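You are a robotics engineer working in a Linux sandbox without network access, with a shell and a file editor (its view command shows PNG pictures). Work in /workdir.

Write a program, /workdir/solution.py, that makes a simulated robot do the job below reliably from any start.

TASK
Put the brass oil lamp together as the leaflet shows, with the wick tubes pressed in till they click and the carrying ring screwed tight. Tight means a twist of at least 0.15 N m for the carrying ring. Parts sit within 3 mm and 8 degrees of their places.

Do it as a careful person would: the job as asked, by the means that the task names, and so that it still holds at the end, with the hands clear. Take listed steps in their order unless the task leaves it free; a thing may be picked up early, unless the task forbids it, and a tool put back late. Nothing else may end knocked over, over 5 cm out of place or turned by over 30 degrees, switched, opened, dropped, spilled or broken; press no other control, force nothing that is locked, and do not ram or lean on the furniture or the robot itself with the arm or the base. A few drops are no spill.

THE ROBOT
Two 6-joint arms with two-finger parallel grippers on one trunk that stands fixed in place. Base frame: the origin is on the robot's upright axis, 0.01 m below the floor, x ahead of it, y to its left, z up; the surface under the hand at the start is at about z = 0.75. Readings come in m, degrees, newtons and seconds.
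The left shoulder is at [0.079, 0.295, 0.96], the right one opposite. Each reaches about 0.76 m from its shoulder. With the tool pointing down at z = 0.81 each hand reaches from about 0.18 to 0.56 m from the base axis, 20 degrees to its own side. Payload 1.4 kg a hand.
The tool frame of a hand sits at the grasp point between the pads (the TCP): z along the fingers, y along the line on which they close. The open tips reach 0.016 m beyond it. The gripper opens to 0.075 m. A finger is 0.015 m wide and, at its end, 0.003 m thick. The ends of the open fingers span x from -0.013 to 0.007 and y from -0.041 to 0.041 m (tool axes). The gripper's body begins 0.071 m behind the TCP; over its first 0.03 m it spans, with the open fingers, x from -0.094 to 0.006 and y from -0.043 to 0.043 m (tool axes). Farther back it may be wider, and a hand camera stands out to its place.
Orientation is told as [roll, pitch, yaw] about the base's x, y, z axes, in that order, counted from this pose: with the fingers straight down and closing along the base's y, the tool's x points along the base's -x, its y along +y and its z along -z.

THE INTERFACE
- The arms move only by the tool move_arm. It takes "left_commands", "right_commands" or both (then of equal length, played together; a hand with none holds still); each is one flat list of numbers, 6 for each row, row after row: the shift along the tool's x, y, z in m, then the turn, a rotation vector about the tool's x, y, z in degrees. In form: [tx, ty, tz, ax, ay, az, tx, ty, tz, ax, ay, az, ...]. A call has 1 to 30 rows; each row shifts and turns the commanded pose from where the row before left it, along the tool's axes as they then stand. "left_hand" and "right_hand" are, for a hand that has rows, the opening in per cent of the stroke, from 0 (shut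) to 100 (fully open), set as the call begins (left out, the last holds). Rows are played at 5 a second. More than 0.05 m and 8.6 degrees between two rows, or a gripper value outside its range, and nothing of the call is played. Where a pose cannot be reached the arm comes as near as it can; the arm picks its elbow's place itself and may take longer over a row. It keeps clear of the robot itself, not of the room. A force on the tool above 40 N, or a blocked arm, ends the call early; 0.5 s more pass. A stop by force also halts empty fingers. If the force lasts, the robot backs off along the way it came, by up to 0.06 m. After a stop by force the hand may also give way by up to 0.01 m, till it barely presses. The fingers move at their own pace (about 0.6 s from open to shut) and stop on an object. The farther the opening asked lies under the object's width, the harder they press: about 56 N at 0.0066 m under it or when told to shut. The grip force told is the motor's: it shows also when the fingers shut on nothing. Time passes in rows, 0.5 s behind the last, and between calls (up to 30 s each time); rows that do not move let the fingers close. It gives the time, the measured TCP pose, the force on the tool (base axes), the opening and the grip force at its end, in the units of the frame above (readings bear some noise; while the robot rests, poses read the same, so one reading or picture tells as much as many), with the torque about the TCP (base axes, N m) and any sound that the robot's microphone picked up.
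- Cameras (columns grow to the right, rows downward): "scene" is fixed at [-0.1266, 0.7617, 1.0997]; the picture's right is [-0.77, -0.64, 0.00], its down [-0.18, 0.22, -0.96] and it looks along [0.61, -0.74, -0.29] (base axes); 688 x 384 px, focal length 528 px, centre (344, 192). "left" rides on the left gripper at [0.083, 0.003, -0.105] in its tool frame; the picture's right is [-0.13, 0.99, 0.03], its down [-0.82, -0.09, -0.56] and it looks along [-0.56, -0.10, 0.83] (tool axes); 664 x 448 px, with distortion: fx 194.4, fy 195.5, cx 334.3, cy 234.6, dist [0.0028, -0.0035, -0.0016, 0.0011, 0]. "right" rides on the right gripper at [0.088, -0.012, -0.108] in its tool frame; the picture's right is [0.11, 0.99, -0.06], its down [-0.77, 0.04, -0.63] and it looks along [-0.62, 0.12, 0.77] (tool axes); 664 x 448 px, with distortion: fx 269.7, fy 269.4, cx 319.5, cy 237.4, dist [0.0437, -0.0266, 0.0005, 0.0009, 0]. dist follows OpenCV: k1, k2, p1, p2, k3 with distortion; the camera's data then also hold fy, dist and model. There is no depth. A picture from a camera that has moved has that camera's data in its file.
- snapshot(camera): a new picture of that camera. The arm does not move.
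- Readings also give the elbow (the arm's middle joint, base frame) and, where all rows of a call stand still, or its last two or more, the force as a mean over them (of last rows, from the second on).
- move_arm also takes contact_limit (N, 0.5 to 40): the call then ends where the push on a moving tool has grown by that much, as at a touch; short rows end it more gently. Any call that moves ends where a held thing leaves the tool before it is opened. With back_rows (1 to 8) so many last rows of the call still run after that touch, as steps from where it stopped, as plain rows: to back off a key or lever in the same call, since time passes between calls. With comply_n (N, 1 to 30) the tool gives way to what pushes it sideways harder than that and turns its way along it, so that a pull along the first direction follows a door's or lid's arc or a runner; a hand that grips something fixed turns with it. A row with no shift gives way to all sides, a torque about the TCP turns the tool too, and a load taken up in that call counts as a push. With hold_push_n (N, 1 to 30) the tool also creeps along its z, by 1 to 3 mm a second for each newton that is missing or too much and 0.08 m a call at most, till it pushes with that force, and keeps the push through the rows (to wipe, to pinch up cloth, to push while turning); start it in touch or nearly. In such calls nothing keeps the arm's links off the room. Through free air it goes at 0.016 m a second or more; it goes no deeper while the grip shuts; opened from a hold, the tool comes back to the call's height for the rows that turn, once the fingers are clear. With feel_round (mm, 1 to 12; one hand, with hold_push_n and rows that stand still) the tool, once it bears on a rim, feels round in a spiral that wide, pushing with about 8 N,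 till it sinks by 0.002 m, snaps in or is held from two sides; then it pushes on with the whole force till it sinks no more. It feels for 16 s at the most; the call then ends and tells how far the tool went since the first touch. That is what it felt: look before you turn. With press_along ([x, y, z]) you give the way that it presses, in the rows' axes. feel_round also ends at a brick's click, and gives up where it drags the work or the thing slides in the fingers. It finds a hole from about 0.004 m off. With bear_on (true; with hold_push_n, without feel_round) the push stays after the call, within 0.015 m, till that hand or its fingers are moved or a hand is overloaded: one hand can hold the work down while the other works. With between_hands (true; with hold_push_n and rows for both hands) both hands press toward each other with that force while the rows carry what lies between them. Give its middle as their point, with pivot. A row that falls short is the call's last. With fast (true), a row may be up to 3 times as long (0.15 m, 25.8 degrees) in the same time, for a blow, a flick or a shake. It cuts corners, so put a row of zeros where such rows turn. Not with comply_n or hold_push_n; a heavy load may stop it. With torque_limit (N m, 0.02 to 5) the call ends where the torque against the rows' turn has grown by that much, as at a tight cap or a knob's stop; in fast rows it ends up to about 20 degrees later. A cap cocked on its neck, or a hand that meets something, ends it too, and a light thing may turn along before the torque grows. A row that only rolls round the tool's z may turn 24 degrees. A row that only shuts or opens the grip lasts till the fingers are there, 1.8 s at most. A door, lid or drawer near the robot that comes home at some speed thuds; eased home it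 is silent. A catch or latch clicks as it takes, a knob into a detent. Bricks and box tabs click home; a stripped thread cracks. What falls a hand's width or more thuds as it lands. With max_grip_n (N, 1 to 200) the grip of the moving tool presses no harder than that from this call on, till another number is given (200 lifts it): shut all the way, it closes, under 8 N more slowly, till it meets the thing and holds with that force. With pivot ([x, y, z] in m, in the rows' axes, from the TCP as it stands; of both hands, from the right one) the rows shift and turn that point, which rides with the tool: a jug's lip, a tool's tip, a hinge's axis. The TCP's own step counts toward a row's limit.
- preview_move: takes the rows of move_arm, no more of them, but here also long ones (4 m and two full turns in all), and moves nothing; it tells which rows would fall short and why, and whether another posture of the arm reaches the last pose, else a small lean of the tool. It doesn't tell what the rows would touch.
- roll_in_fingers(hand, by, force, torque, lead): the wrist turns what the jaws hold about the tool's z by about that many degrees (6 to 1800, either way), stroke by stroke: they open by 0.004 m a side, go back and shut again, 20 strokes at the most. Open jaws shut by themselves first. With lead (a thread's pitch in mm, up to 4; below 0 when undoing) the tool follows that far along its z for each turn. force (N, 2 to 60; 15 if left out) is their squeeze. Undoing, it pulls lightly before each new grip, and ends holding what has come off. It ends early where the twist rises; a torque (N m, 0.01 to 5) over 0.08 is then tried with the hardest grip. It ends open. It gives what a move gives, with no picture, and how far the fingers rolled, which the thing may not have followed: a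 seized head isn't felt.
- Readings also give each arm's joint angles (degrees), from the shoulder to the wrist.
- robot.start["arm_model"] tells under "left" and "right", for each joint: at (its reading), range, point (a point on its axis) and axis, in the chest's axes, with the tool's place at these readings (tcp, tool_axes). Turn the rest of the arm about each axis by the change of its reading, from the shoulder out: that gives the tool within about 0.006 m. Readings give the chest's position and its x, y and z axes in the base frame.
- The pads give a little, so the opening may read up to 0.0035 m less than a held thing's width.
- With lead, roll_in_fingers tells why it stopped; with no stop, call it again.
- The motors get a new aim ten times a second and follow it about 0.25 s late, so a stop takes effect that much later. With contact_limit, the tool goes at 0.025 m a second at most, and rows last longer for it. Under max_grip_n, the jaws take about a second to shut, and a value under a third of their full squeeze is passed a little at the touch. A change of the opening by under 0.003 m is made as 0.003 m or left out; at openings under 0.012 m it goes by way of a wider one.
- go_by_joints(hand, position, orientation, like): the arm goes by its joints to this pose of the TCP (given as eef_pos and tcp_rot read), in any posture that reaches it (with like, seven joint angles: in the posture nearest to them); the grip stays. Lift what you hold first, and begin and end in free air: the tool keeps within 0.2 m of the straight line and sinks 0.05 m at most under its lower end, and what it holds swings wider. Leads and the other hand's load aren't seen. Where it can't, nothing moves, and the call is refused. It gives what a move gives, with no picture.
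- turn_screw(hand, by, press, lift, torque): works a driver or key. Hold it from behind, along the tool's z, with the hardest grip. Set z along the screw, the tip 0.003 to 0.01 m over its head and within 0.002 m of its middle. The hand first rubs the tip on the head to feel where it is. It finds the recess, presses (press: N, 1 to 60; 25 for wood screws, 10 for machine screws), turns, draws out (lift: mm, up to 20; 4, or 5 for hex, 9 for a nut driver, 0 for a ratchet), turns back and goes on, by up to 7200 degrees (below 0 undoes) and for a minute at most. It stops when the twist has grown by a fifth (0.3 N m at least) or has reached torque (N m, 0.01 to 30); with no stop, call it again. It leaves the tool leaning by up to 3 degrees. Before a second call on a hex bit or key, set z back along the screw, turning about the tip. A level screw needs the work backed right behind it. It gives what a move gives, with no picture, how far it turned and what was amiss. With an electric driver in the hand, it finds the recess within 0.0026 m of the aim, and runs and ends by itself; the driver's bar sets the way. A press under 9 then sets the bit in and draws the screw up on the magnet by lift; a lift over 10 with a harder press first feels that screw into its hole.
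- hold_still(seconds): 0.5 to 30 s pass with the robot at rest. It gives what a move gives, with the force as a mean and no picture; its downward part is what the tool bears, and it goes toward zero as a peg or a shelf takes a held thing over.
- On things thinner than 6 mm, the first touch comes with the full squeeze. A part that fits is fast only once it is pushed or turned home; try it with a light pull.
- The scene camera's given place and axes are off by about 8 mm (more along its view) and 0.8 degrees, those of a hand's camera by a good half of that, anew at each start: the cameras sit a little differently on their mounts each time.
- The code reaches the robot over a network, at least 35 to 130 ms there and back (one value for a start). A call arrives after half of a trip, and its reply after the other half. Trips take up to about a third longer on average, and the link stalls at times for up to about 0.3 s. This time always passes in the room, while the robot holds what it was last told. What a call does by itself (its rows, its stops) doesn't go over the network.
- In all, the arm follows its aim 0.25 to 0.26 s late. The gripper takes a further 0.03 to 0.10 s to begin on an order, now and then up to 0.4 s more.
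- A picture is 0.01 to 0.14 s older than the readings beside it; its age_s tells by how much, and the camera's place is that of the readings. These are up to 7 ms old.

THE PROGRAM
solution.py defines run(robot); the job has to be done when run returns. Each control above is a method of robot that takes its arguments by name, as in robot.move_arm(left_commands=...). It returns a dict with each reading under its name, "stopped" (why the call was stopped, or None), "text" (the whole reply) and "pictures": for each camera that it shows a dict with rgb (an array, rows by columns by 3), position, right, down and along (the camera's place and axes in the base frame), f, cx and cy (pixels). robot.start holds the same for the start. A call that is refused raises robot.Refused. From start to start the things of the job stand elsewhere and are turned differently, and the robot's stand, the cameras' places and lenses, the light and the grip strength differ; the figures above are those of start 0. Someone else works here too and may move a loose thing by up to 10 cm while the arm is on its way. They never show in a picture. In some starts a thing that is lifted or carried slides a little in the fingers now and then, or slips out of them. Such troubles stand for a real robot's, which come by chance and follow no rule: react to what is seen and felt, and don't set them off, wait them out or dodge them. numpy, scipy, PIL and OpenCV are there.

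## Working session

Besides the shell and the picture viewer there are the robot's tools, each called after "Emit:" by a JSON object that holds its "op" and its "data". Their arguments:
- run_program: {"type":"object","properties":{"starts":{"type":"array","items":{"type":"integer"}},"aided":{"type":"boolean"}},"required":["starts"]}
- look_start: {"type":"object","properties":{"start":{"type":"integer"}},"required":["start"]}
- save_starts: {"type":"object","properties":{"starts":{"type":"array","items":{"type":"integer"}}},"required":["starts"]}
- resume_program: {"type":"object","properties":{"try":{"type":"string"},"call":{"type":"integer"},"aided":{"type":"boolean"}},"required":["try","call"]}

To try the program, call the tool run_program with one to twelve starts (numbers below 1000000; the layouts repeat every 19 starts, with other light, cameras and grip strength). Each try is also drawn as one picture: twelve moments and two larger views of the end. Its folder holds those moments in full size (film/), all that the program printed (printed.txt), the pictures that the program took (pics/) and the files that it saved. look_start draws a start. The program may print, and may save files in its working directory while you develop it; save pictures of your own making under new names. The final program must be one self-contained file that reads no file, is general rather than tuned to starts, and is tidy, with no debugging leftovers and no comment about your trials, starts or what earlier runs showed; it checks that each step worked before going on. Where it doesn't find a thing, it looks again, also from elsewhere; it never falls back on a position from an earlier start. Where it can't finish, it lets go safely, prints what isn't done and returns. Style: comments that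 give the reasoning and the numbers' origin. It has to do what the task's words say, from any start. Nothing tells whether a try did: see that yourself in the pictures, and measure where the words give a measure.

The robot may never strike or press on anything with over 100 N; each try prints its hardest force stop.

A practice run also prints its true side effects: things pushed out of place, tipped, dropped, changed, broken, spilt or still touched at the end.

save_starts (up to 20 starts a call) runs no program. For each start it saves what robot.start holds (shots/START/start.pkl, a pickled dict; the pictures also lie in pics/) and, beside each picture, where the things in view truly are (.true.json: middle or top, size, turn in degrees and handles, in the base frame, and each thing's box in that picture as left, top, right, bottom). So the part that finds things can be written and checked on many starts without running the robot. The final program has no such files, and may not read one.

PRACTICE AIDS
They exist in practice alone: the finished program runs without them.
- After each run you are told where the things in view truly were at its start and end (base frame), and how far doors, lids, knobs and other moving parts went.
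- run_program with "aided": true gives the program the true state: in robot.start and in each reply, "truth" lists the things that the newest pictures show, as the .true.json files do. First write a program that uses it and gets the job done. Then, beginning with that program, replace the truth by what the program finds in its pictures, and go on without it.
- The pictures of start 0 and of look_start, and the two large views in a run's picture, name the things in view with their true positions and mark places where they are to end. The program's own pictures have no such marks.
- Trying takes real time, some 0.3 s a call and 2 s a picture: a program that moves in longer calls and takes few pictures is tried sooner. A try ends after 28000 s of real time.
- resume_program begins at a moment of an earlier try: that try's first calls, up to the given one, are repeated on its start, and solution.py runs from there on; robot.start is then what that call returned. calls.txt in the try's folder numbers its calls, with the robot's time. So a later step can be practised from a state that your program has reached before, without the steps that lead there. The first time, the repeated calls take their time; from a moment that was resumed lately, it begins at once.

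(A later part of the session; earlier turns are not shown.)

Emit:
{"op": "run_program", "data": {"starts": [98,110,99,100,101,102,103,104,105,106]}}

```text
start 98: the program ran to its end; ended at 2343 s after 1300 calls; force stops 0; side effects: none; picture: runs/057_start98/film.png
truly, at the start (base frame, m): lamp foot middle [0.538, -0.064, 0.846], turned -79.0 degrees; brass baluster middle [0.585, 0.253, 0.767], turned 116.0 degrees; drip dish middle [0.567, 0.097, 0.754], turned -102.0 degrees; ribbed ball middle [0.577, -0.185, 0.755], turned -34.0 degrees; four-spout oil font middle [0.402, -0.254, 0.763], turned -171.0 degrees; font lid middle [0.339, 0.205, 0.755], turned 155.0 degrees; snuffer cap middle [0.532, 0.127, 0.772], turned 1.0 degrees; snuffer cap middle [0.586, 0.095, 0.763], turned -36.0 degrees; snuffer cap middle [0.423, 0.09, 0.758], turned -10.0 degrees; snuffer cap middle [0.492, 0.151, 0.758], turned 145.0 degrees; shade arm middle [0.733, -0.365, 0.765], turned 50.0 degrees; brass shield middle [0.44, -0.395, 0.787], turned 9.0 degrees; brass shield middle [0.497, -0.379, 0.787], turned -164.0 degrees; wick tube middle [0.603, 0.185, 0.753], turned -176.0 degrees; wick tube middle [0.406, -0.028, 0.753], turned 1.0 degrees; wick tube middle [0.321, -0.089, 0.753], turned -58.0 degrees
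truly, at the end (base frame, m): lamp foot middle [0.383, -0.078, 0.846], turned -84.0 degrees; brass baluster middle [0.383, -0.078, 0.794], turned 108.0 degrees; drip dish middle [0.383, -0.078, 0.827], turned -132.0 degrees; ribbed ball middle [0.383, -0.079, 0.847], turned 39.0 degrees; four-spout oil font middle [0.383, -0.078, 0.876], turned -144.0 degrees; font lid middle [0.383, -0.079, 0.906], turned 124.0 degrees; snuffer cap middle [0.322, -0.07, 0.913], turned 27.0 degrees; snuffer cap middle [0.443, -0.087, 0.913], turned 61.0 degrees; snuffer cap middle [0.392, -0.019, 0.913], turned -1.0 degrees; snuffer cap middle [0.373, -0.138, 0.913], turned 142.0 degrees; shade arm middle [0.383, -0.079, 0.913], turned 125.0 degrees; brass shield middle [0.329, -0.002, 0.93], turned 125.0 degrees; brass shield middle [0.437, -0.156, 0.93], turned -55.0 degrees; wick tube middle [0.323, -0.069, 0.896], turned 62.0 degrees; wick tube middle [0.392, -0.018, 0.896], turned 148.0 degrees; wick tube middle [0.443, -0.087, 0.896], turned 107.0 degrees
setback: the cap is no longer where it was
setback: the fingers missed the cap
the lamp is put together

start 110: the program ran to its end; ended at 2666 s after 1571 calls; force stops 0; side effects: none; picture: runs/057_start110/film.png
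truly, at the start (base frame, m): lamp foot middle [0.482, -0.103, 0.846], turned -34.0 degrees; brass baluster middle [0.345, -0.096, 0.769], turned 105.0 degrees; drip dish middle [0.574, 0.06, 0.757], turned -88.0 degrees; ribbed ball middle [0.764, -0.156, 0.758], turned -77.0 degrees; four-spout oil font middle [0.609, -0.174, 0.765], turned 80.0 degrees; font lid middle [0.301, -0.184, 0.758], turned -142.0 degrees; snuffer cap middle [0.643, 0.145, 0.76], turned 55.0 degrees; snuffer cap middle [0.471, 0.357, 0.76], turned 170.0 degrees; snuffer cap middle [0.585, 0.259, 0.76], turned -150.0 degrees; snuffer cap middle [0.341, 0.15, 0.76], turned 168.0 degrees; shade arm middle [0.333, -0.274, 0.768], turned 162.0 degrees; brass shield middle [0.357, -0.424, 0.788], turned 150.0 degrees; brass shield middle [0.406, -0.452, 0.788], turned 62.0 degrees; wick tube middle [0.484, 0.085, 0.755], turned -12.0 degrees; wick tube middle [0.53, 0.227, 0.755], turned 53.0 degrees; wick tube middle [0.521, 0.166, 0.755], turned -13.0 degrees
truly, at the end (base frame, m): lamp foot middle [0.383, -0.099, 0.846], turned -28.0 degrees; brass baluster middle [0.384, -0.099, 0.796], turned 109.0 degrees; drip dish middle [0.383, -0.099, 0.827], turned -116.0 degrees; ribbed ball middle [0.383, -0.099, 0.847], turned -84.0 degrees; four-spout oil font middle [0.383, -0.099, 0.876], turned 125.0 degrees; font lid middle [0.383, -0.099, 0.904], turned -131.0 degrees; snuffer cap middle [0.373, -0.157, 0.911], turned 13.0 degrees; snuffer cap middle [0.325, -0.089, 0.911], turned 101.0 degrees; snuffer cap middle [0.394, -0.04, 0.911], turned 165.0 degrees; snuffer cap middle [0.442, -0.108, 0.911], turned 143.0 degrees; shade arm middle [0.383, -0.099, 0.911], turned 126.0 degrees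; brass shield middle [0.33, -0.025, 0.927], turned 126.0 degrees; brass shield middle [0.436, -0.173, 0.927], turned 126.0 degrees; wick tube middle [0.325, -0.088, 0.895], turned -153.0 degrees; wick tube middle [0.442, -0.109, 0.895], turned 129.0 degrees; wick tube middle [0.373, -0.157, 0.895], turned 136.0 degrees
setback: there is no way to get hold of the ball
setback: there is no way to get hold of the ball
setback: the right arm was stopped: stopped in row 6 (right hand): the held thing left the tool; the commanded pose is now the measured one
setback: the font is no longer where it was
setback: the tube is no longer where it was
setback: the left arm was stopped: stopped in row 6 (left hand): the held thing left the tool; the commanded pose is now the measured one
the lamp is put together

start 99: the program ran to its end; ended at 2935 s after 1781 calls; force stops 0; side effects: none; picture: runs/057_start99/film.png
truly, at the start (base frame, m): lamp foot middle [0.465, -0.083, 0.843], turned -93.0 degrees; brass baluster middle [0.488, -0.259, 0.766], turned 137.0 degrees; drip dish middle [0.547, 0.022, 0.754], turned -84.0 degrees; ribbed ball middle [0.679, -0.272, 0.755], turned -167.0 degrees; four-spout oil font middle [0.33, -0.323, 0.762], turned -86.0 degrees; font lid middle [0.297, -0.147, 0.755], turned 65.0 degrees; snuffer cap middle [0.661, 0.132, 0.758], turned 100.0 degrees; snuffer cap middle [0.618, -0.052, 0.758], turned 120.0 degrees; snuffer cap middle [0.534, 0.169, 0.758], turned -136.0 degrees; snuffer cap middle [0.571, 0.323, 0.758], turned 106.0 degrees; shade arm middle [0.644, -0.311, 0.765], turned -27.0 degrees; brass shield middle [0.325, -0.455, 0.785], turned 146.0 degrees; brass shield middle [0.372, -0.487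, 0.785], turned 146.0 degrees; wick tube middle [0.575, 0.156, 0.752], turned 9.0 degrees; wick tube middle [0.653, 0.081, 0.752], turned 19.0 degrees; wick tube middle [0.574, 0.208, 0.752], turned -84.0 degrees
truly, at the end (base frame, m): lamp foot middle [0.372, -0.077, 0.843], turned -85.0 degrees; brass baluster middle [0.372, -0.077, 0.793], turned 64.0 degrees; drip dish middle [0.372, -0.077, 0.824], turned -114.0 degrees; ribbed ball middle [0.372, -0.077, 0.844], turned -84.0 degrees; four-spout oil font middle [0.372, -0.076, 0.872], turned 45.0 degrees; font lid middle [0.372, -0.077, 0.9], turned 142.0 degrees; snuffer cap middle [0.313, -0.076, 0.907], turned 53.0 degrees; snuffer cap middle [0.372, -0.136, 0.907], turned 128.0 degrees; snuffer cap middle [0.372, -0.017, 0.907], turned -158.0 degrees; snuffer cap middle [0.43, -0.077, 0.907], turned 66.0 degrees; shade arm middle [0.372, -0.076, 0.907], turned -47.0 degrees; brass shield middle [0.31, -0.01, 0.923], turned 132.0 degrees; brass shield middle [0.434, -0.143, 0.923], turned 134.0 degrees; wick tube middle [0.313, -0.076, 0.891], turned 131.0 degrees; wick tube middle [0.372, -0.135, 0.891], turned 141.0 degrees; wick tube middle [0.372, -0.018, 0.891], turned 95.0 degrees
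setback: the right arm was stopped: stopped in row 6 (right hand): the held thing left the tool; the commanded pose is now the measured one
setback: the baluster is not put in
setback: there is no way to bring the baluster to its place
setback: the fingers missed the baluster
setback: a straight move is out of the right arm's reach
setback: the baluster cannot be put in as it is held
setback: the baluster is no longer where it was
setback: the left arm was stopped: stopped in row 5 (left hand): the held thing left the tool; the commanded pose is now the measured one
setback: the right arm was stopped: stopped in row 5 (right hand): the held thing left the tool; the commanded pose is now the measured one
setback: the right arm was stopped: stopped in row 6 (right hand): the held thing left the tool; the commanded pose is now the measured one
the lamp is put together

start 100: the program ran to its end; ended at 1895 s after 1154 calls; force stops 0; side effects: none; picture: runs/057_start100/film.png
truly, at the start (base frame, m): lamp foot middle [0.406, -0.049, 0.842], turned -167.0 degrees; brass baluster middle [0.299, -0.223, 0.766], turned -139.0 degrees; drip dish middle [0.58, 0.012, 0.754], turned -154.0 degrees; ribbed ball middle [0.655, 0.163, 0.755], turned -43.0 degrees; four-spout oil font middle [0.395, -0.191, 0.762], turned -80.0 degrees; font lid middle [0.648, -0.135, 0.755], turned -18.0 degrees; snuffer cap middle [0.348, 0.186, 0.758], turned 173.0 degrees; snuffer cap middle [0.538, 0.417, 0.758], turned -170.0 degrees; snuffer cap middle [0.425, 0.425, 0.758], turned 47.0 degrees; snuffer cap middle [0.365, 0.252, 0.758], turned 105.0 degrees; shade arm middle [0.532, -0.082, 0.765], turned 95.0 degrees; brass shield middle [0.375, -0.307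, 0.785], turned -178.0 degrees; brass shield middle [0.43, -0.304, 0.785], turned -178.0 degrees; wick tube middle [0.35, 0.379, 0.753], turned -158.0 degrees; wick tube middle [0.455, 0.05, 0.753], turned 14.0 degrees; wick tube middle [0.335, 0.313, 0.753], turned -136.0 degrees
truly, at the end (base frame, m): lamp foot middle [0.38, -0.053, 0.842], turned -176.0 degrees; brass baluster middle [0.38, -0.053, 0.792], turned -109.0 degrees; drip dish middle [0.38, -0.053, 0.823], turned 161.0 degrees; ribbed ball middle [0.38, -0.053, 0.842], turned -67.0 degrees; four-spout oil font middle [0.38, -0.053, 0.87], turned -51.0 degrees; font lid middle [0.38, -0.053, 0.898], turned 8.0 degrees; snuffer cap middle [0.374, -0.11, 0.905], turned 154.0 degrees; snuffer cap middle [0.438, -0.06, 0.905], turned 135.0 degrees; snuffer cap middle [0.387, 0.005, 0.905], turned -5.0 degrees; snuffer cap middle [0.322, -0.047, 0.905], turned 91.0 degrees; shade arm middle [0.379, -0.053, 0.905], turned 129.0 degrees; brass shield middle [0.323, 0.017, 0.921], turned -52.0 degrees; brass shield middle [0.435, -0.123, 0.921], turned 128.0 degrees; wick tube middle [0.386, 0.004, 0.889], turned 63.0 degrees; wick tube middle [0.437, -0.059, 0.889], turned 129.0 degrees; wick tube middle [0.323, -0.047, 0.889], turned 91.0 degrees
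the lamp is put together

start 101: the program ran to its end; ended at 1930 s after 1124 calls; force stops 0; side effects: none; picture: runs/057_start101/film.png
truly, at the start (base frame, m): lamp foot middle [0.446, 0.036, 0.845], turned -105.0 degrees; brass baluster middle [0.323, -0.151, 0.77], turned -37.0 degrees; drip dish middle [0.532, 0.213, 0.757], turned -83.0 degrees; ribbed ball middle [0.299, 0.049, 0.758], turned -32.0 degrees; four-spout oil font middle [0.422, -0.186, 0.766], turned 84.0 degrees; font lid middle [0.618, 0.003, 0.758], turned -151.0 degrees; snuffer cap middle [0.293, 0.314, 0.761], turned 168.0 degrees; snuffer cap middle [0.537, 0.419, 0.761], turned -98.0 degrees; snuffer cap middle [0.639, 0.156, 0.761], turned 168.0 degrees; snuffer cap middle [0.678, 0.108, 0.761], turned 178.0 degrees; shade arm middle [0.622, -0.366, 0.768], turned 110.0 degrees; brass shield middle [0.434, -0.306, 0.788], turned -152.0 degrees; brass shield middle [0.487, -0.286, 0.788], turned -62.0 degrees; wick tube middle [0.305, 0.396, 0.756], turned -37.0 degrees; wick tube middle [0.517, 0.353, 0.756], turned -74.0 degrees; wick tube middle [0.318, -0.009, 0.756], turned -49.0 degrees
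truly, at the end (base frame, m): lamp foot middle [0.399, -0.071, 0.845], turned -124.0 degrees; brass baluster middle [0.399, -0.071, 0.796], turned -23.0 degrees; drip dish middle [0.399, -0.071, 0.826], turned -128.0 degrees; ribbed ball middle [0.399, -0.071, 0.846], turned -60.0 degrees; four-spout oil font middle [0.399, -0.071, 0.874], turned 126.0 degrees; snuffer cap middle [0.389, -0.127, 0.909], turned -170.0 degrees; snuffer cap middle [0.408, -0.013, 0.909], turned -153.0 degrees; snuffer cap middle [0.456, -0.08, 0.909], turned 142.0 degrees; snuffer cap middle [0.341, -0.062, 0.909], turned 140.0 degrees; shade arm middle [0.399, -0.071, 0.909], turned 126.0 degrees; brass shield middle [0.452, -0.144, 0.925], turned -53.0 degrees; brass shield middle [0.346, 0.001, 0.925], turned -53.0 degrees; wick tube middle [0.456, -0.08, 0.893], turned 108.0 degrees; wick tube middle [0.39, -0.128, 0.893], turned 135.0 degrees; wick tube middle [0.342, -0.062, 0.893], turned 140.0 degrees; wick tube middle [0.408, -0.014, 0.893], turned 115.0 degrees
the lamp is put together

start 102: the program ran to its end; ended at 2276 s after 1379 calls; force stops 0; side effects: none; picture: runs/057_start102/film.png
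truly, at the start (base frame, m): lamp foot middle [0.467, -0.085, 0.834], turned -116.0 degrees; brass baluster middle [0.3, -0.153, 0.755], turned 73.0 degrees; drip dish middle [0.628, 0.118, 0.742], turned -68.0 degrees; ribbed ball middle [0.422, 0.028, 0.743], turned -1.0 degrees; four-spout oil font middle [0.468, -0.262, 0.751], turned -109.0 degrees; font lid middle [0.362, -0.102, 0.743], turned 72.0 degrees; snuffer cap middle [0.52, 0.243, 0.746], turned 114.0 degrees; snuffer cap middle [0.321, 0.18, 0.746], turned -29.0 degrees; snuffer cap middle [0.368, 0.216, 0.746], turned 13.0 degrees; snuffer cap middle [0.289, -0.012, 0.746], turned 24.0 degrees; shade arm middle [0.451, -0.492, 0.753], turned -19.0 degrees; brass shield middle [0.336, -0.388, 0.775], turned -109.0 degrees; brass shield middle [0.393, -0.402, 0.775], turned -8.0 degrees; wick tube middle [0.572, 0.276, 0.741], turned 13.0 degrees; wick tube middle [0.332, 0.104, 0.741], turned 100.0 degrees; wick tube middle [0.369, 0.276, 0.741], turned 113.0 degrees
truly, at the end (base frame, m): lamp foot middle [0.384, -0.068, 0.834], turned -115.0 degrees; brass baluster middle [0.384, -0.068, 0.782], turned 109.0 degrees; drip dish middle [0.384, -0.068, 0.814], turned -116.0 degrees; ribbed ball middle [0.384, -0.068, 0.834], turned -21.0 degrees; four-spout oil font middle [0.384, -0.068, 0.864], turned -54.0 degrees; font lid middle [0.384, -0.068, 0.893], turned 157.0 degrees; snuffer cap middle [0.394, -0.008, 0.9], turned 90.0 degrees; snuffer cap middle [0.443, -0.078, 0.9], turned -31.0 degrees; snuffer cap middle [0.373, -0.128, 0.9], turned -55.0 degrees; snuffer cap middle [0.324, -0.059, 0.9], turned -48.0 degrees; shade arm middle [0.384, -0.068, 0.9], turned 124.0 degrees;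 brass shield middle [0.331, 0.009, 0.916], turned -56.0 degrees; brass shield middle [0.436, -0.146, 0.916], turned 123.0 degrees; wick tube middle [0.324, -0.058, 0.883], turned 91.0 degrees; wick tube middle [0.394, -0.009, 0.883], turned 68.0 degrees; wick tube middle [0.443, -0.078, 0.883], turned 95.0 degrees
the lamp is put together

start 103: the program ran to its end; ended at 2009 s after 1241 calls; force stops 0; side effects: none; picture: runs/057_start103/film.png
truly, at the start (base frame, m): lamp foot middle [0.483, 0.058, 0.842], turned -72.0 degrees; brass baluster middle [0.352, 0.04, 0.763], turned -22.0 degrees; drip dish middle [0.541, 0.262, 0.751], turned -173.0 degrees; ribbed ball middle [0.65, 0.182, 0.752], turned 68.0 degrees; four-spout oil font middle [0.469, -0.112, 0.76], turned 12.0 degrees; font lid middle [0.606, 0.099, 0.752], turned 25.0 degrees; snuffer cap middle [0.47, 0.227, 0.755], turned -150.0 degrees; snuffer cap middle [0.347, 0.125, 0.755], turned -133.0 degrees; snuffer cap middle [0.346, 0.288, 0.755], turned 111.0 degrees; snuffer cap middle [0.52, 0.397, 0.755], turned -46.0 degrees; shade arm middle [0.671, -0.093, 0.762], turned 123.0 degrees; brass shield middle [0.425, -0.314, 0.783], turned -39.0 degrees; brass shield middle [0.475, -0.345, 0.783], turned 147.0 degrees; wick tube middle [0.603, 0.358, 0.749], turned 12.0 degrees; wick tube middle [0.39, 0.485, 0.749], turned 166.0 degrees; wick tube middle [0.567, 0.377, 0.749], turned -101.0 degrees
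truly, at the end (base frame, m): lamp foot middle [0.401, -0.073, 0.842], turned -86.0 degrees; brass baluster middle [0.401, -0.073, 0.791], turned 22.0 degrees; drip dish middle [0.401, -0.073, 0.823], turned 116.0 degrees; ribbed ball middle [0.401, -0.073, 0.843], turned 22.0 degrees; four-spout oil font middle [0.401, -0.073, 0.872], turned 37.0 degrees; font lid middle [0.401, -0.073, 0.901], turned -9.0 degrees; snuffer cap middle [0.341, -0.065, 0.908], turned -30.0 degrees; snuffer cap middle [0.461, -0.081, 0.908], turned -168.0 degrees; snuffer cap middle [0.393, -0.132, 0.908], turned -22.0 degrees; snuffer cap middle [0.41, -0.013, 0.908], turned -108.0 degrees; shade arm middle [0.401, -0.073, 0.908], turned 126.0 degrees; brass shield middle [0.346, 0.002, 0.925], turned -54.0 degrees; brass shield middle [0.456, -0.149, 0.925], turned 125.0 degrees; wick tube middle [0.341, -0.065, 0.892], turned 91.0 degrees; wick tube middle [0.393, -0.132, 0.892], turned 143.0 degrees; wick tube middle [0.461, -0.081, 0.892], turned 110.0 degrees
setback: the left arm was stopped: stopped in row 6 (left hand): the held thing left the tool; the commanded pose is now the measured one
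the lamp is put together

start 104: the program ran to its end; ended at 1887 s after 1139 calls; force stops 0; side effects: none; picture: runs/057_start104/film.png
truly, at the start (base frame, m): lamp foot middle [0.535, -0.071, 0.848], turned 77.0 degrees; brass baluster middle [0.672, 0.187, 0.771], turned -128.0 degrees; drip dish middle [0.346, -0.041, 0.759], turned -147.0 degrees; ribbed ball middle [0.531, 0.056, 0.76], turned 103.0 degrees; four-spout oil font middle [0.356, -0.218, 0.768], turned -52.0 degrees; font lid middle [0.704, -0.19, 0.76], turned 152.0 degrees; snuffer cap middle [0.399, 0.04, 0.763], turned 82.0 degrees; snuffer cap middle [0.567, 0.283, 0.763], turned -47.0 degrees; snuffer cap middle [0.353, 0.31, 0.763], turned 77.0 degrees; snuffer cap middle [0.453, 0.102, 0.763], turned -21.0 degrees; shade arm middle [0.509, -0.347, 0.77], turned 107.0 degrees; brass shield middle [0.344, -0.393, 0.79], turned 179.0 degrees; brass shield middle [0.4, -0.397, 0.79], turned -11.0 degrees; wick tube middle [0.594, 0.207, 0.758], turned 51.0 degrees; wick tube middle [0.526, 0.296, 0.758], turned -72.0 degrees; wick tube middle [0.348, 0.194, 0.758], turned -95.0 degrees
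truly, at the end (base frame, m): lamp foot middle [0.383, -0.058, 0.848], turned 95.0 degrees; brass baluster middle [0.383, -0.058, 0.798], turned -158.0 degrees; drip dish middle [0.383, -0.057, 0.829], turned -159.0 degrees; ribbed ball middle [0.383, -0.058, 0.848], turned 66.0 degrees; four-spout oil font middle [0.382, -0.057, 0.877], turned -49.0 degrees; font lid middle [0.383, -0.057, 0.905], turned -177.0 degrees; snuffer cap middle [0.324, -0.053, 0.911], turned 140.0 degrees; snuffer cap middle [0.387, 0.001, 0.911], turned -95.0 degrees; snuffer cap middle [0.378, -0.116, 0.912], turned 106.0 degrees; snuffer cap middle [0.44, -0.062, 0.912], turned -29.0 degrees; shade arm middle [0.383, -0.057, 0.912], turned 130.0 degrees; brass shield middle [0.325, 0.012, 0.928], turned -51.0 degrees; brass shield middle [0.44, -0.127, 0.928], turned -51.0 degrees; wick tube middle [0.324, -0.053, 0.896], turned 41.0 degrees; wick tube middle [0.386, 0.001, 0.896], turned 100.0 degrees; wick tube middle [0.441, -0.061, 0.896], turned 110.0 degrees
the lamp is put together

start 105: the program ran to its end; ended at 2091 s after 1264 calls; force stops 0; side effects: none; picture: runs/057_start105/film.png
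truly, at the start (base frame, m): lamp foot middle [0.433, -0.212, 0.831], turned -57.0 degrees; brass baluster middle [0.588, -0.217, 0.753], turned 69.0 degrees; drip dish middle [0.58, -0.033, 0.74], turned -108.0 degrees; ribbed ball middle [0.43, 0.239, 0.741], turned 132.0 degrees; four-spout oil font middle [0.322, -0.351, 0.749], turned 174.0 degrees; font lid middle [0.447, -0.406, 0.741], turned -133.0 degrees; snuffer cap middle [0.583, -0.014, 0.749], turned 43.0 degrees; snuffer cap middle [0.341, 0.026, 0.744], turned 46.0 degrees; snuffer cap middle [0.314, -0.136, 0.744], turned 123.0 degrees; snuffer cap middle [0.615, -0.274, 0.744], turned -162.0 degrees; shade arm middle [0.572, -0.458, 0.751], turned -82.0 degrees; brass shield middle [0.314, -0.471, 0.772], turned 154.0 degrees; brass shield middle [0.366, -0.496, 0.772], turned 154.0 degrees; wick tube middle [0.559, 0.201, 0.739], turned 163.0 degrees; wick tube middle [0.529, 0.099, 0.739], turned 63.0 degrees; wick tube middle [0.647, -0.076, 0.739], turned 60.0 degrees
truly, at the end (base frame, m): lamp foot middle [0.397, -0.104, 0.831], turned -67.0 degrees; brass baluster middle [0.397, -0.104, 0.78], turned 158.0 degrees; drip dish middle [0.397, -0.104, 0.812], turned -79.0 degrees; ribbed ball middle [0.398, -0.104, 0.832], turned 150.0 degrees; four-spout oil font middle [0.398, -0.104, 0.861], turned -63.0 degrees; font lid middle [0.397, -0.104, 0.89], turned -84.0 degrees; snuffer cap middle [0.454, -0.122, 0.897], turned -23.0 degrees; snuffer cap middle [0.417, -0.047, 0.897], turned 55.0 degrees; snuffer cap middle [0.379, -0.162, 0.897], turned -176.0 degrees; snuffer cap middle [0.34, -0.086, 0.897], turned -135.0 degrees; shade arm middle [0.397, -0.104, 0.897], turned -63.0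 degrees; brass shield middle [0.354, -0.022, 0.913], turned -62.0 degrees; brass shield middle [0.44, -0.187, 0.914], turned -62.0 degrees; wick tube middle [0.416, -0.047, 0.881], turned 59.0 degrees; wick tube middle [0.455, -0.123, 0.881], turned -32.0 degrees; wick tube middle [0.379, -0.161, 0.881], turned -150.0 degrees
setback: the tube is no longer where it was
setback: the tube is no longer where it was
the lamp is put together

start 106: the program ran to its end; ended at 2046 s after 1186 calls; force stops 0; side effects: none; picture: runs/057_start106/film.png
truly, at the start (base frame, m): lamp foot middle [0.514, 0.037, 0.845], turned -84.0 degrees; brass baluster middle [0.44, 0.369, 0.765], turned 149.0 degrees; drip dish middle [0.536, 0.262, 0.752], turned -74.0 degrees; ribbed ball middle [0.398, 0.146, 0.753], turned -172.0 degrees; four-spout oil font middle [0.424, -0.208, 0.761], turned 5.0 degrees; font lid middle [0.579, -0.177, 0.753], turned 39.0 degrees; snuffer cap middle [0.396, 0.105, 0.756], turned -59.0 degrees; snuffer cap middle [0.288, 0.375, 0.756], turned -113.0 degrees; snuffer cap middle [0.643, 0.112, 0.756], turned -28.0 degrees; snuffer cap middle [0.603, 0.066, 0.756], turned -71.0 degrees; shade arm middle [0.762, -0.224, 0.763], turned 56.0 degrees; brass shield middle [0.456, -0.311, 0.785], turned 4.0 degrees; brass shield middle [0.515, -0.312, 0.785], turned 179.0 degrees; wick tube middle [0.321, 0.108, 0.751], turned -21.0 degrees; wick tube middle [0.507, 0.458, 0.751], turned -107.0 degrees; wick tube middle [0.227, 0.371, 0.751], turned -26.0 degrees
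truly, at the end (base frame, m): lamp foot middle [0.381, -0.11, 0.845], turned -91.0 degrees; brass baluster middle [0.382, -0.11, 0.793], turned 154.0 degrees; drip dish middle [0.381, -0.11, 0.825], turned -157.0 degrees; ribbed ball middle [0.382, -0.11, 0.846], turned -173.0 degrees; four-spout oil font middle [0.381, -0.11, 0.876], turned 30.0 degrees; font lid middle [0.381, -0.11, 0.905], turned 52.0 degrees; snuffer cap middle [0.44, -0.125, 0.912], turned -73.0 degrees; snuffer cap middle [0.322, -0.094, 0.912], turned -53.0 degrees; snuffer cap middle [0.366, -0.169, 0.912], turned -82.0 degrees; snuffer cap middle [0.397, -0.05, 0.912], turned -100.0 degrees; shade arm middle [0.381, -0.11, 0.913], turned 119.0 degrees; brass shield middle [0.335, -0.027, 0.929], turned -61.0 degrees; brass shield middle [0.427, -0.193, 0.929], turned 117.0 degrees; wick tube middle [0.441, -0.125, 0.896], turned 118.0 degrees; wick tube middle [0.322, -0.094, 0.896], turned 95.0 degrees; wick tube middle [0.397, -0.05, 0.896], turned 128.0 degrees
setback: the foot is not on its spot
the lamp is put together
```

```bash
cd /workdir && wc -l src/*.py && grep -n "> 6" src/75_job.py && awk 'length > 120 {print FILENAME": "FNR": "length}' src/*.py | head -30
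```

```text
   123 src/10_geometry.py
   151 src/20_kinematics.py
   125 src/25_solids.py
   104 src/27_parts.py
   125 src/30_view.py
   204 src/35_calibration.py
   218 src/40_arm.py
    98 src/45_space.py
   111 src/50_fitting.py
   112 src/53_table.py
   271 src/55_search.py
   166 src/60_bench.py
   104 src/62_stock.py
   127 src/65_grips.py
   382 src/70_handling.py
   270 src/72_mounting.py
   262 src/75_job.py
  2953 total
246:                if setbacks[len(self.lamp)] > 6:
src/20_kinematics.py: 147: 123
src/20_kinematics.py: 149: 122
src/27_parts.py: 18: 127
src/53_table.py: 104: 128
src/53_table.py: 105: 128
src/55_search.py: 70: 123
src/55_search.py: 80: 124
src/55_search.py: 85: 126
src/55_search.py: 211: 193
src/60_bench.py: 50: 121
src/60_bench.py: 111: 125
src/62_stock.py: 15: 133
src/62_stock.py: 47: 121
src/65_grips.py: 47: 125
src/70_handling.py: 17: 331
src/70_handling.py: 22: 128
src/70_handling.py: 43: 121
src/70_handling.py: 153: 122
src/70_handling.py: 154: 127
src/70_handling.py: 196: 124
src/70_handling.py: 199: 125
src/70_handling.py: 300: 130
src/70_handling.py: 302: 130
src/70_handling.py: 341: 122
src/72_mounting.py: 42: 122
src/72_mounting.py: 98: 154
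src/72_mounting.py: 128: 124
src/72_mounting.py: 135: 121
src/72_mounting.py: 142: 132
src/75_job.py: 3: 123
```

```bash
cd /workdir && cat src/75_job.py
```

```text
# --------------------------------------------------------------------- job

STEPS = ["foot", "baluster", "dish", "ball", "font"] + ["tube"] * 4 + ["cap"] * 4 + ["lid", "arm", "ring"] + ["shield"] * 2


class Job(Mounting):
    """Goes through the leaflet's steps, checks each, and mends what goes wrong."""

    def left(self):
        return list((Counter(STEPS) - Counter(part.kind for part in self.lamp)).elements())

    def due(self):
        return next(iter(self.left()), None)

    def choose_spot(self):
        """The lamp is built where one hand can stand over it to turn the ring, and the other
        still reaches it well. The lane leads from the foot's place to there."""
        foot = self.part("foot")
        self.main = main = self.arms[int(self.part("foot" if "ring" in self.missing() else "ring").middle[1] < 0)]
        spots = grid(np.arange(0.34, 0.5, 0.01), np.arange(-0.3, 0.301, 0.01), [foot.T[2, 3]])
        lanes = np.linspace(foot.T[:3, 3], spots, 12)
        room = self.room(self.parts)[self.table.cell(lanes)]
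        tools = hand_pose(spots + Z * 0.25 * self.scale, azimuth(spots - main.root) + rad([[-90], [0], [90]]), rad(20))
        q = main.joints_for(tools, 3)
        costs = np.where(main.leeway(q) > 0.04, 0.5 * strain(main, q), 99 * norm(spots - main.root, axis=1)).max(0)
        costs += ((norm((spots - self.rig.other(main).root)[:, :2], axis=1) - 0.46) / 0.08) ** 2
        costs += (np.maximum(0, 0.13 - room[-1]) / 0.04) ** 2 + (np.maximum(0, 0.39 - spots[:, 0]) / 0.04) ** 2
        costs += np.maximum(0, 0.078 - room[3:]).sum(0) / 0.0002
        costs += 0.7 * sum(self.gap(part, lanes).min(0) < 0.085 for part in self.parts if part is not foot)
        self.lane = lanes[:, np.argmin(costs)]
        log('spot', self.lane[-1], costs.min(), [float(norm((self.lane[-1] - a.root)[:2]).round(3)) for a in self.arms])

    @staticmethod
    def gap(part, places):
        return cKDTree(part.surface[:, :2]).query(places[..., :2])[0]

    def make_room(self):
        """Moves the parts that lie in the dish, in the lane, or where the lamp will bar the way to them.
        The shields are better left in their rack, since they cannot stand elsewhere."""
        spot = self.lane[-1]
        font = pose(spot + 0.113 * Z) @ spin(Z, azimuth(spot - self.main.root) + np.pi / 4)
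        lamp = [Thing("foot", pose(spot), self.scale), Thing("font", font, self.scale)]
        for thing in sorted(self.loose(), key=lambda part: (not self.in_dish(part), part.middle[0])):
            if thing.kind != "foot" and (self.in_dish(thing) or self.gap(thing, self.lane[1:]).min() < 0.085
                                         or thing.kind != "shield" and not self.within_reach(thing, 7, extra=lamp)):
                self.put_aside(thing)

    def set_foot(self):
        self.choose_spot()
        self.make_room()
        foot = self.part("foot")
        if norm(self.lane[-1] - self.lane[0]) > 0.015:
            views = self.examine(foot)
            self.move(foot, Site(pose(self.lane[-1]) @ spin(Z, compass(24)), 0, 0), views)
        views = self.close_ups(foot.middle, 0.27, 4, foot, 70)
        fit(views, [([foot], freedom(0.004, 0.002, 0.005, 0, 0.01))], self.parts, 0.006)
        log('foot', foot.T[:3, 3], foot.T[:3, 2], foot.scale, self.scale)
        if foot in self.doubted or norm(foot.T[:3, 3] - self.lane[-1]) > 0.025:
            raise Failed("the foot is not on its spot")
        self.lamp.append(foot)
        self.lane[:] = foot.T[:3, 3]

    def mount(self, kind):
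        site = self.site(kind)
        arm = self.fetch(kind, site)
        thing = arm.held
        self.rig.heard -= CLICKS
        for tries_left in (2, 1, 0):
            costs = placing(self.space(arm, [thing], other=PARK), self.site(kind), arm.opening, thing.in_hand)
            if np.isinf(costs.min()):
                raise Failed(f"the {kind} cannot be put in as it is held")
            try:
                self.insert(arm, np.argmin(costs))
                break
            except Failed as trouble:
                print(f"setback: {trouble}")
                log('RETRY', trouble)
                self.back_off(arm)
                if not (arm.held and tries_left):
                    raise Failed(f"the {kind} is not put in") from trouble
                self.park(self.rig.other(arm))
                self.inspect()
        if not site.arm:
            self.release(arm)
            if self.seated([self.look(arm) for arm in self.arms], thing) > 0.3:
                self.unconfirmed.remove(thing)
            else:   # it, or what bears it, may have turned as the fingers let go
                self.inspect()

    def fasten(self, part):
        if part.kind == "tube":
            self.press(part)
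        else:
            self.screw(part)

    def seated(self, views, part):
        """How well views show a part in its seat: about 0.6 if it is there, and 0.1 if the seat is empty."""
        twin, others = copy.copy(part), [other for other in self.parts if other is not part]
        outlines = fit(views, [([twin], freedom(0.001, 0.001, 0.01, 0.01))], others, 0.002)[0][0]
        log('   seated', part.kind, round(likeness(outlines), 2), round(presence(views, part, self.parts), 2), (step_between(part.T, twin.T) / MM).round(1)[[0, 1, 2, 5]])
        return likeness(outlines) + 0.25 * presence(views, part, self.parts)

    def confirm(self, part, views):
        """A part of the lamp that does not show in its seat, not even from near by, counts as lost."""
        dump((views, self.lamp, self.parts), 'cf_%s' % part.kind)
        if self.seated(views, part) < 0.3:
            views = self.close_ups(part.middle, 0.02 + viewing_distance(part.shape.radius), 3, part, 85)
            if self.seated(views, part) < 0.3:
                self.lamp.remove(part)
                self.unfastened = None if self.unfastened is part else self.unfastened
                self.lose(part)
                raise Failed(f"the {part.kind} is not in its seat")
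        self.unconfirmed.discard(part)

    def inspect(self):
        """Measures the lamp from all sides and checks the parts that could be out of their seats. Returns the views."""
        foot = self.lamp[0]
        self.doubted = [part for part in self.doubted if part is not foot]
        views = self.close_ups(foot.at(0, 0, 130), 0.27, 4, foot, 70)
        if foot in self.doubted:
            raise Failed("the lamp is not where it was")
        fit(views, [(self.lamp, freedom(0.004, 0.001, 0.002))], self.parts, 0.006)
        self.lane[:] = foot.T[:3, 3]
        for group in filter(None, (self.mounted("font", "tube", "cap"), self.mounted("arm", "shield"), self.mounted("ring"))):
            angles = np.linspace(-np.pi, np.pi, 91) / FOLD[group[0].kind]
            turns = turned(np.eye(4), np.outer(angles, Z), foot.middle)
            points = apply(turns, np.vstack([part.core for part in group]))
            turn = turns[np.argmax(sum(brassiness(view, points) for view in views) - 0.1 * np.abs(angles))]
            for part in group:
                part.T = turn @ part.T
            fit(views, [(group, freedom(yaw=0.05))], self.parts, 0.004)
            log('   yaw', group[0].kind, deg(azimuth(turn[:3, 0])).round(), deg(azimuth(group[0].T[:3, 0])).round(1))
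        for part in list(self.lamp):
            if part.kind in ("cap", "shield") or part in self.unconfirmed or part is self.unfastened:
                self.confirm(part, views)
        return views

    def look_into_seats(self, kind, views):
        """A part that has been given up for lost may be in a seat after all."""
        goals = self.site(kind).goals
        for goal in goals[np.unique(goals[:, :3, 3].round(3), axis=0, return_index=True)[1]]:
            guess = Thing(kind, goal, self.scale)
            if self.seated(views, guess) > 0.42:
                self.parts.append(guess)
                return self.seat(guess, goal)

    def arm_askew(self):
        """How far the shade arm is from the middle between two spouts, in degrees."""
        turn = azimuth(self.part("arm").T[:3, 0]) - azimuth(self.part("font").T[:3, 0])
        return abs(deg(wrap(turn - np.pi / 4, np.pi / 2)))

    def dropped(self, arm):
        """A part has slipped from the fingers. Over its seat, it may well have fallen into it."""
        thing, arm.held = arm.held, None
        if self.lamp and thing.kind == self.due():
            goals = self.site(thing.kind).goals
            goal = goals[np.argmin(norm(goals[:, :2, 3] - thing.T[:2, 3], axis=1))]
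            if norm(goal[:2, 3] - thing.T[:2, 3]) < 0.004:
                return self.seat(thing, goal)
        self.lose(thing)

    def back_off(self, arm):
        """Takes a hand out of the work, with its part if it still has it."""
        thing, rise = arm.held, 0.025
        if thing and thing.kind != "foot":
            with contextlib.suppress(Failed):
                arm.close(arm.squeeze)
            top = self.part("foot").at(0, 0, ROD_TOP)
            threaded = norm((thing.middle - top)[:2]) < 0.02
            rise += threaded * max(0, top[2] - thing.at(0, 0, HUB_BOTTOM * (thing.kind == "arm"))[2])
            if arm.slipped or threaded and thing.kind in STACK and arm.opening < 0.009:   # or closed on the rod
                self.dropped(arm)
        with contextlib.suppress(Failed):
            if arm.held and thing.kind != "foot":
                self.lift(arm, rise)
            elif arm.held or self.space(arm).clearance(arm.q) < 0.008:
                self.release(arm)

    def withdraw(self):
        """Empties and parks both hands."""
        for arm in sorted(self.arms, key=lambda arm: -arm.opening):
            self.back_off(arm)
            if arm.held:
                self.put_back(arm)
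            self.park(arm)

    def catch_up(self):
        """Looks into what the pictures have put in doubt, and for what is missing."""
        if "thud" in self.rig.heard:
            self.rig.heard.remove("thud")
            self.doubted += self.lamp[:1]
        while self.doubted:
            part = self.doubted[0]
            self.doubted = [other for other in self.doubted if other is not part]
            if part in self.lamp:
                views = self.inspect()
                if self.due() in self.missing() and not self.unfastened:
                    self.look_into_seats(self.due(), views)
            elif part in self.parts:
                self.examine(part)
        # What a whole search has not turned up is sought again only when the work cannot go on without it.
        if self.vain_hunts < (1 if any(part.kind == self.due() for part in self.loose()) else 3):
            self.hunt()

    def advance(self):
        """Does the next thing that is to be done. Tells whether there was one."""
        if not self.unfastened:
            self.catch_up()
        kind = self.due()
        if self.unfastened:
            self.fasten(self.unfastened)
        elif kind == "foot":
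            self.set_foot()
        elif kind:
            if kind in ("dish", "font"):
                self.make_room()
            if kind in ("lid", "ring"):   # the last chances to get at what is under them
                self.inspect()
            if kind == "ring" and self.arm_askew() > 5:   # of the 8 degrees allowed, 3 are left for the measure's error
                self.lamp.remove(self.part("arm"))
                raise Failed("the shade arm is askew")
            self.mount(kind)
        else:
            self.inspect()
            return False
        if not self.unfastened: checkpoint(self, '%02d' % len(self.lamp))   #dev
        return True

    def assemble(self):
        setbacks, troubled = Counter(), False
        while True:
            try:
                if troubled:
                    self.withdraw()
                    self.doubted += self.lamp[:1]
                    troubled = False
                    self.catch_up()
                if not self.advance():
                    return
            except (Failed, ValueError) as trouble:   # numpy raises the latter where a search comes up empty
                print(f"setback: {trouble}")
                log('SETBACK', trouble, '' if isinstance(trouble, Failed) else __import__('traceback').format_exc())
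                troubled = True
                setbacks[len(self.lamp)] += 1
                checkpoint(self, 'setback%d' % setbacks.total())
                if setbacks[len(self.lamp)] > 6:
                    raise


def run(robot):
    job = Job(Rig(robot))
    try:
        job.take_stock(job.survey())
        checkpoint(job, 'stock')
        job.assemble()
        print("the lamp is put together" if job.arm_askew() < 8 else "not done: the shade arm has ended up askew")
    except (Failed, ValueError) as trouble:
        steps = [f"fastening the {job.unfastened.kind}"] if job.unfastened else []
        print(f"given up, since {trouble}; not done: {', '.join(steps + job.left())}")
    for _ in range(3):
        with contextlib.suppress(Failed, ValueError):
            return job.withdraw()
```

```bash
cd /workdir && grep -n -E "SETBACK|RETRY|setback" runs/057_start99/log.txt | head -30; sed -n 285,320p src/70_handling.py
```

```text
74:229 397s RETRY the right arm was stopped: stopped in row 6 (right hand): the held thing left the tool; the commanded pose is now the measured one
75:231 399s SETBACK the baluster is not put in 
76:231 399s checkpoint setback1 rss 472 124 cpu 43 19:33
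121:355 648s SETBACK there is no way to bring the baluster to its place 
122:355 648s checkpoint setback2 rss 472 126 cpu 114 19:38
136:404 739s SETBACK the fingers missed the baluster 
137:404 739s checkpoint setback3 rss 472 126 cpu 134 19:39
174:507 935s RETRY a straight move is out of the right arm's reach
175:525 969s SETBACK the baluster cannot be put in as it is held 
176:525 969s checkpoint setback4 rss 472 118 cpu 181 19:43
179:554 1017s SETBACK the baluster is no longer where it was 
180:554 1017s checkpoint setback5 rss 472 123 cpu 183 19:44
324:888 1528s SETBACK the left arm was stopped: stopped in row 5 (left hand): the held thing left the tool; the commanded pose is now the measured one 
325:888 1528s checkpoint setback6 rss 472 129 cpu 237 19:54
520:1379 2227s SETBACK the right arm was stopped: stopped in row 5 (right hand): the held thing left the tool; the commanded pose is now the measured one 
521:1379 2227s checkpoint setback7 rss 472 127 cpu 291 20:09
540:1424 2300s SETBACK the right arm was stopped: stopped in row 6 (right hand): the held thing left the tool; the commanded pose is now the measured one 
541:1424 2300s checkpoint setback8 rss 472 127 cpu 301 20:10
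                for remedy in first + [self.overturn, self.nudge, self.drag]:
                    if remedy(thing):
                        break
            self.lose(thing)

    def overturn(self, dish):
        """Rights a dish that lies on its boss: one finger slides under its rim, which is 6 mm over the
        table, and swings it over the far edge."""
        if dish.kind != "dish" or dish.T[2, 2] > -0.9:
            return False
        toward, lean, roll = grid(compass(48) + np.random.rand(), rad([58, 62, 66, 70]), rad([-90, 90])).T
        ahead, middle, opening = heading(toward), np.r_[dish.middle[:2], self.table.z + 0.004], 0.04
        tools = hand_pose(middle - 0.034 * ahead, toward, lean, roll)
        tools = tools @ pose(np.outer(np.sign(tools[:, 2, 1]), opening / 2 * Y) - TIP)
        before = shifted(tools, -0.025 * ahead)
        arc = [shifted(tools, 0.1 * (1 - np.cos(a)) * ahead + (0.085 * np.sin(a) - 0.002) * Z) for a in rad([0, 30, 60, 90, 110])]
        landing = middle + 0.1 * ahead
        costs = 30 * norm(landing[:, :2] - (0.4, 0), axis=1) - 100 * np.minimum(self.room([dish])[self.table.cell(landing)], 0.06)
        arm, n = self.begin_stroke(dish, costs - 10 * lean, opening, before, tools, arc[2])
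        for station in arc if arm else []:
            arm.glide(station[n], 0.006)
        return bool(arm)

    def begin_stroke(self, thing, costs, opening, starts, ends, beyond):
        """Picks the cheapest of some strokes at a part for which a hand has room, and brings that hand
        to its start. Returns the arm (None if there is no room) and the stroke's number."""
        above = shifted(starts, 0.04 * Z)
        totals = [comfort(self.space(arm, [thing], other=PARK), ends,
                          comfort(self.space(arm, other=PARK), starts, costs, opening, above, above, 400),
                          opening, starts, beyond, 200) for arm in self.arms]
        k, n = np.unravel_index(np.argmin(totals), np.shape(totals))
        log('stroke', k, np.min(totals), starts[n][:3, 2])
        if np.isinf(totals[k][n]):
            return None, n
        arm = self.arms[k]
        self.park(self.rig.other(arm))
```

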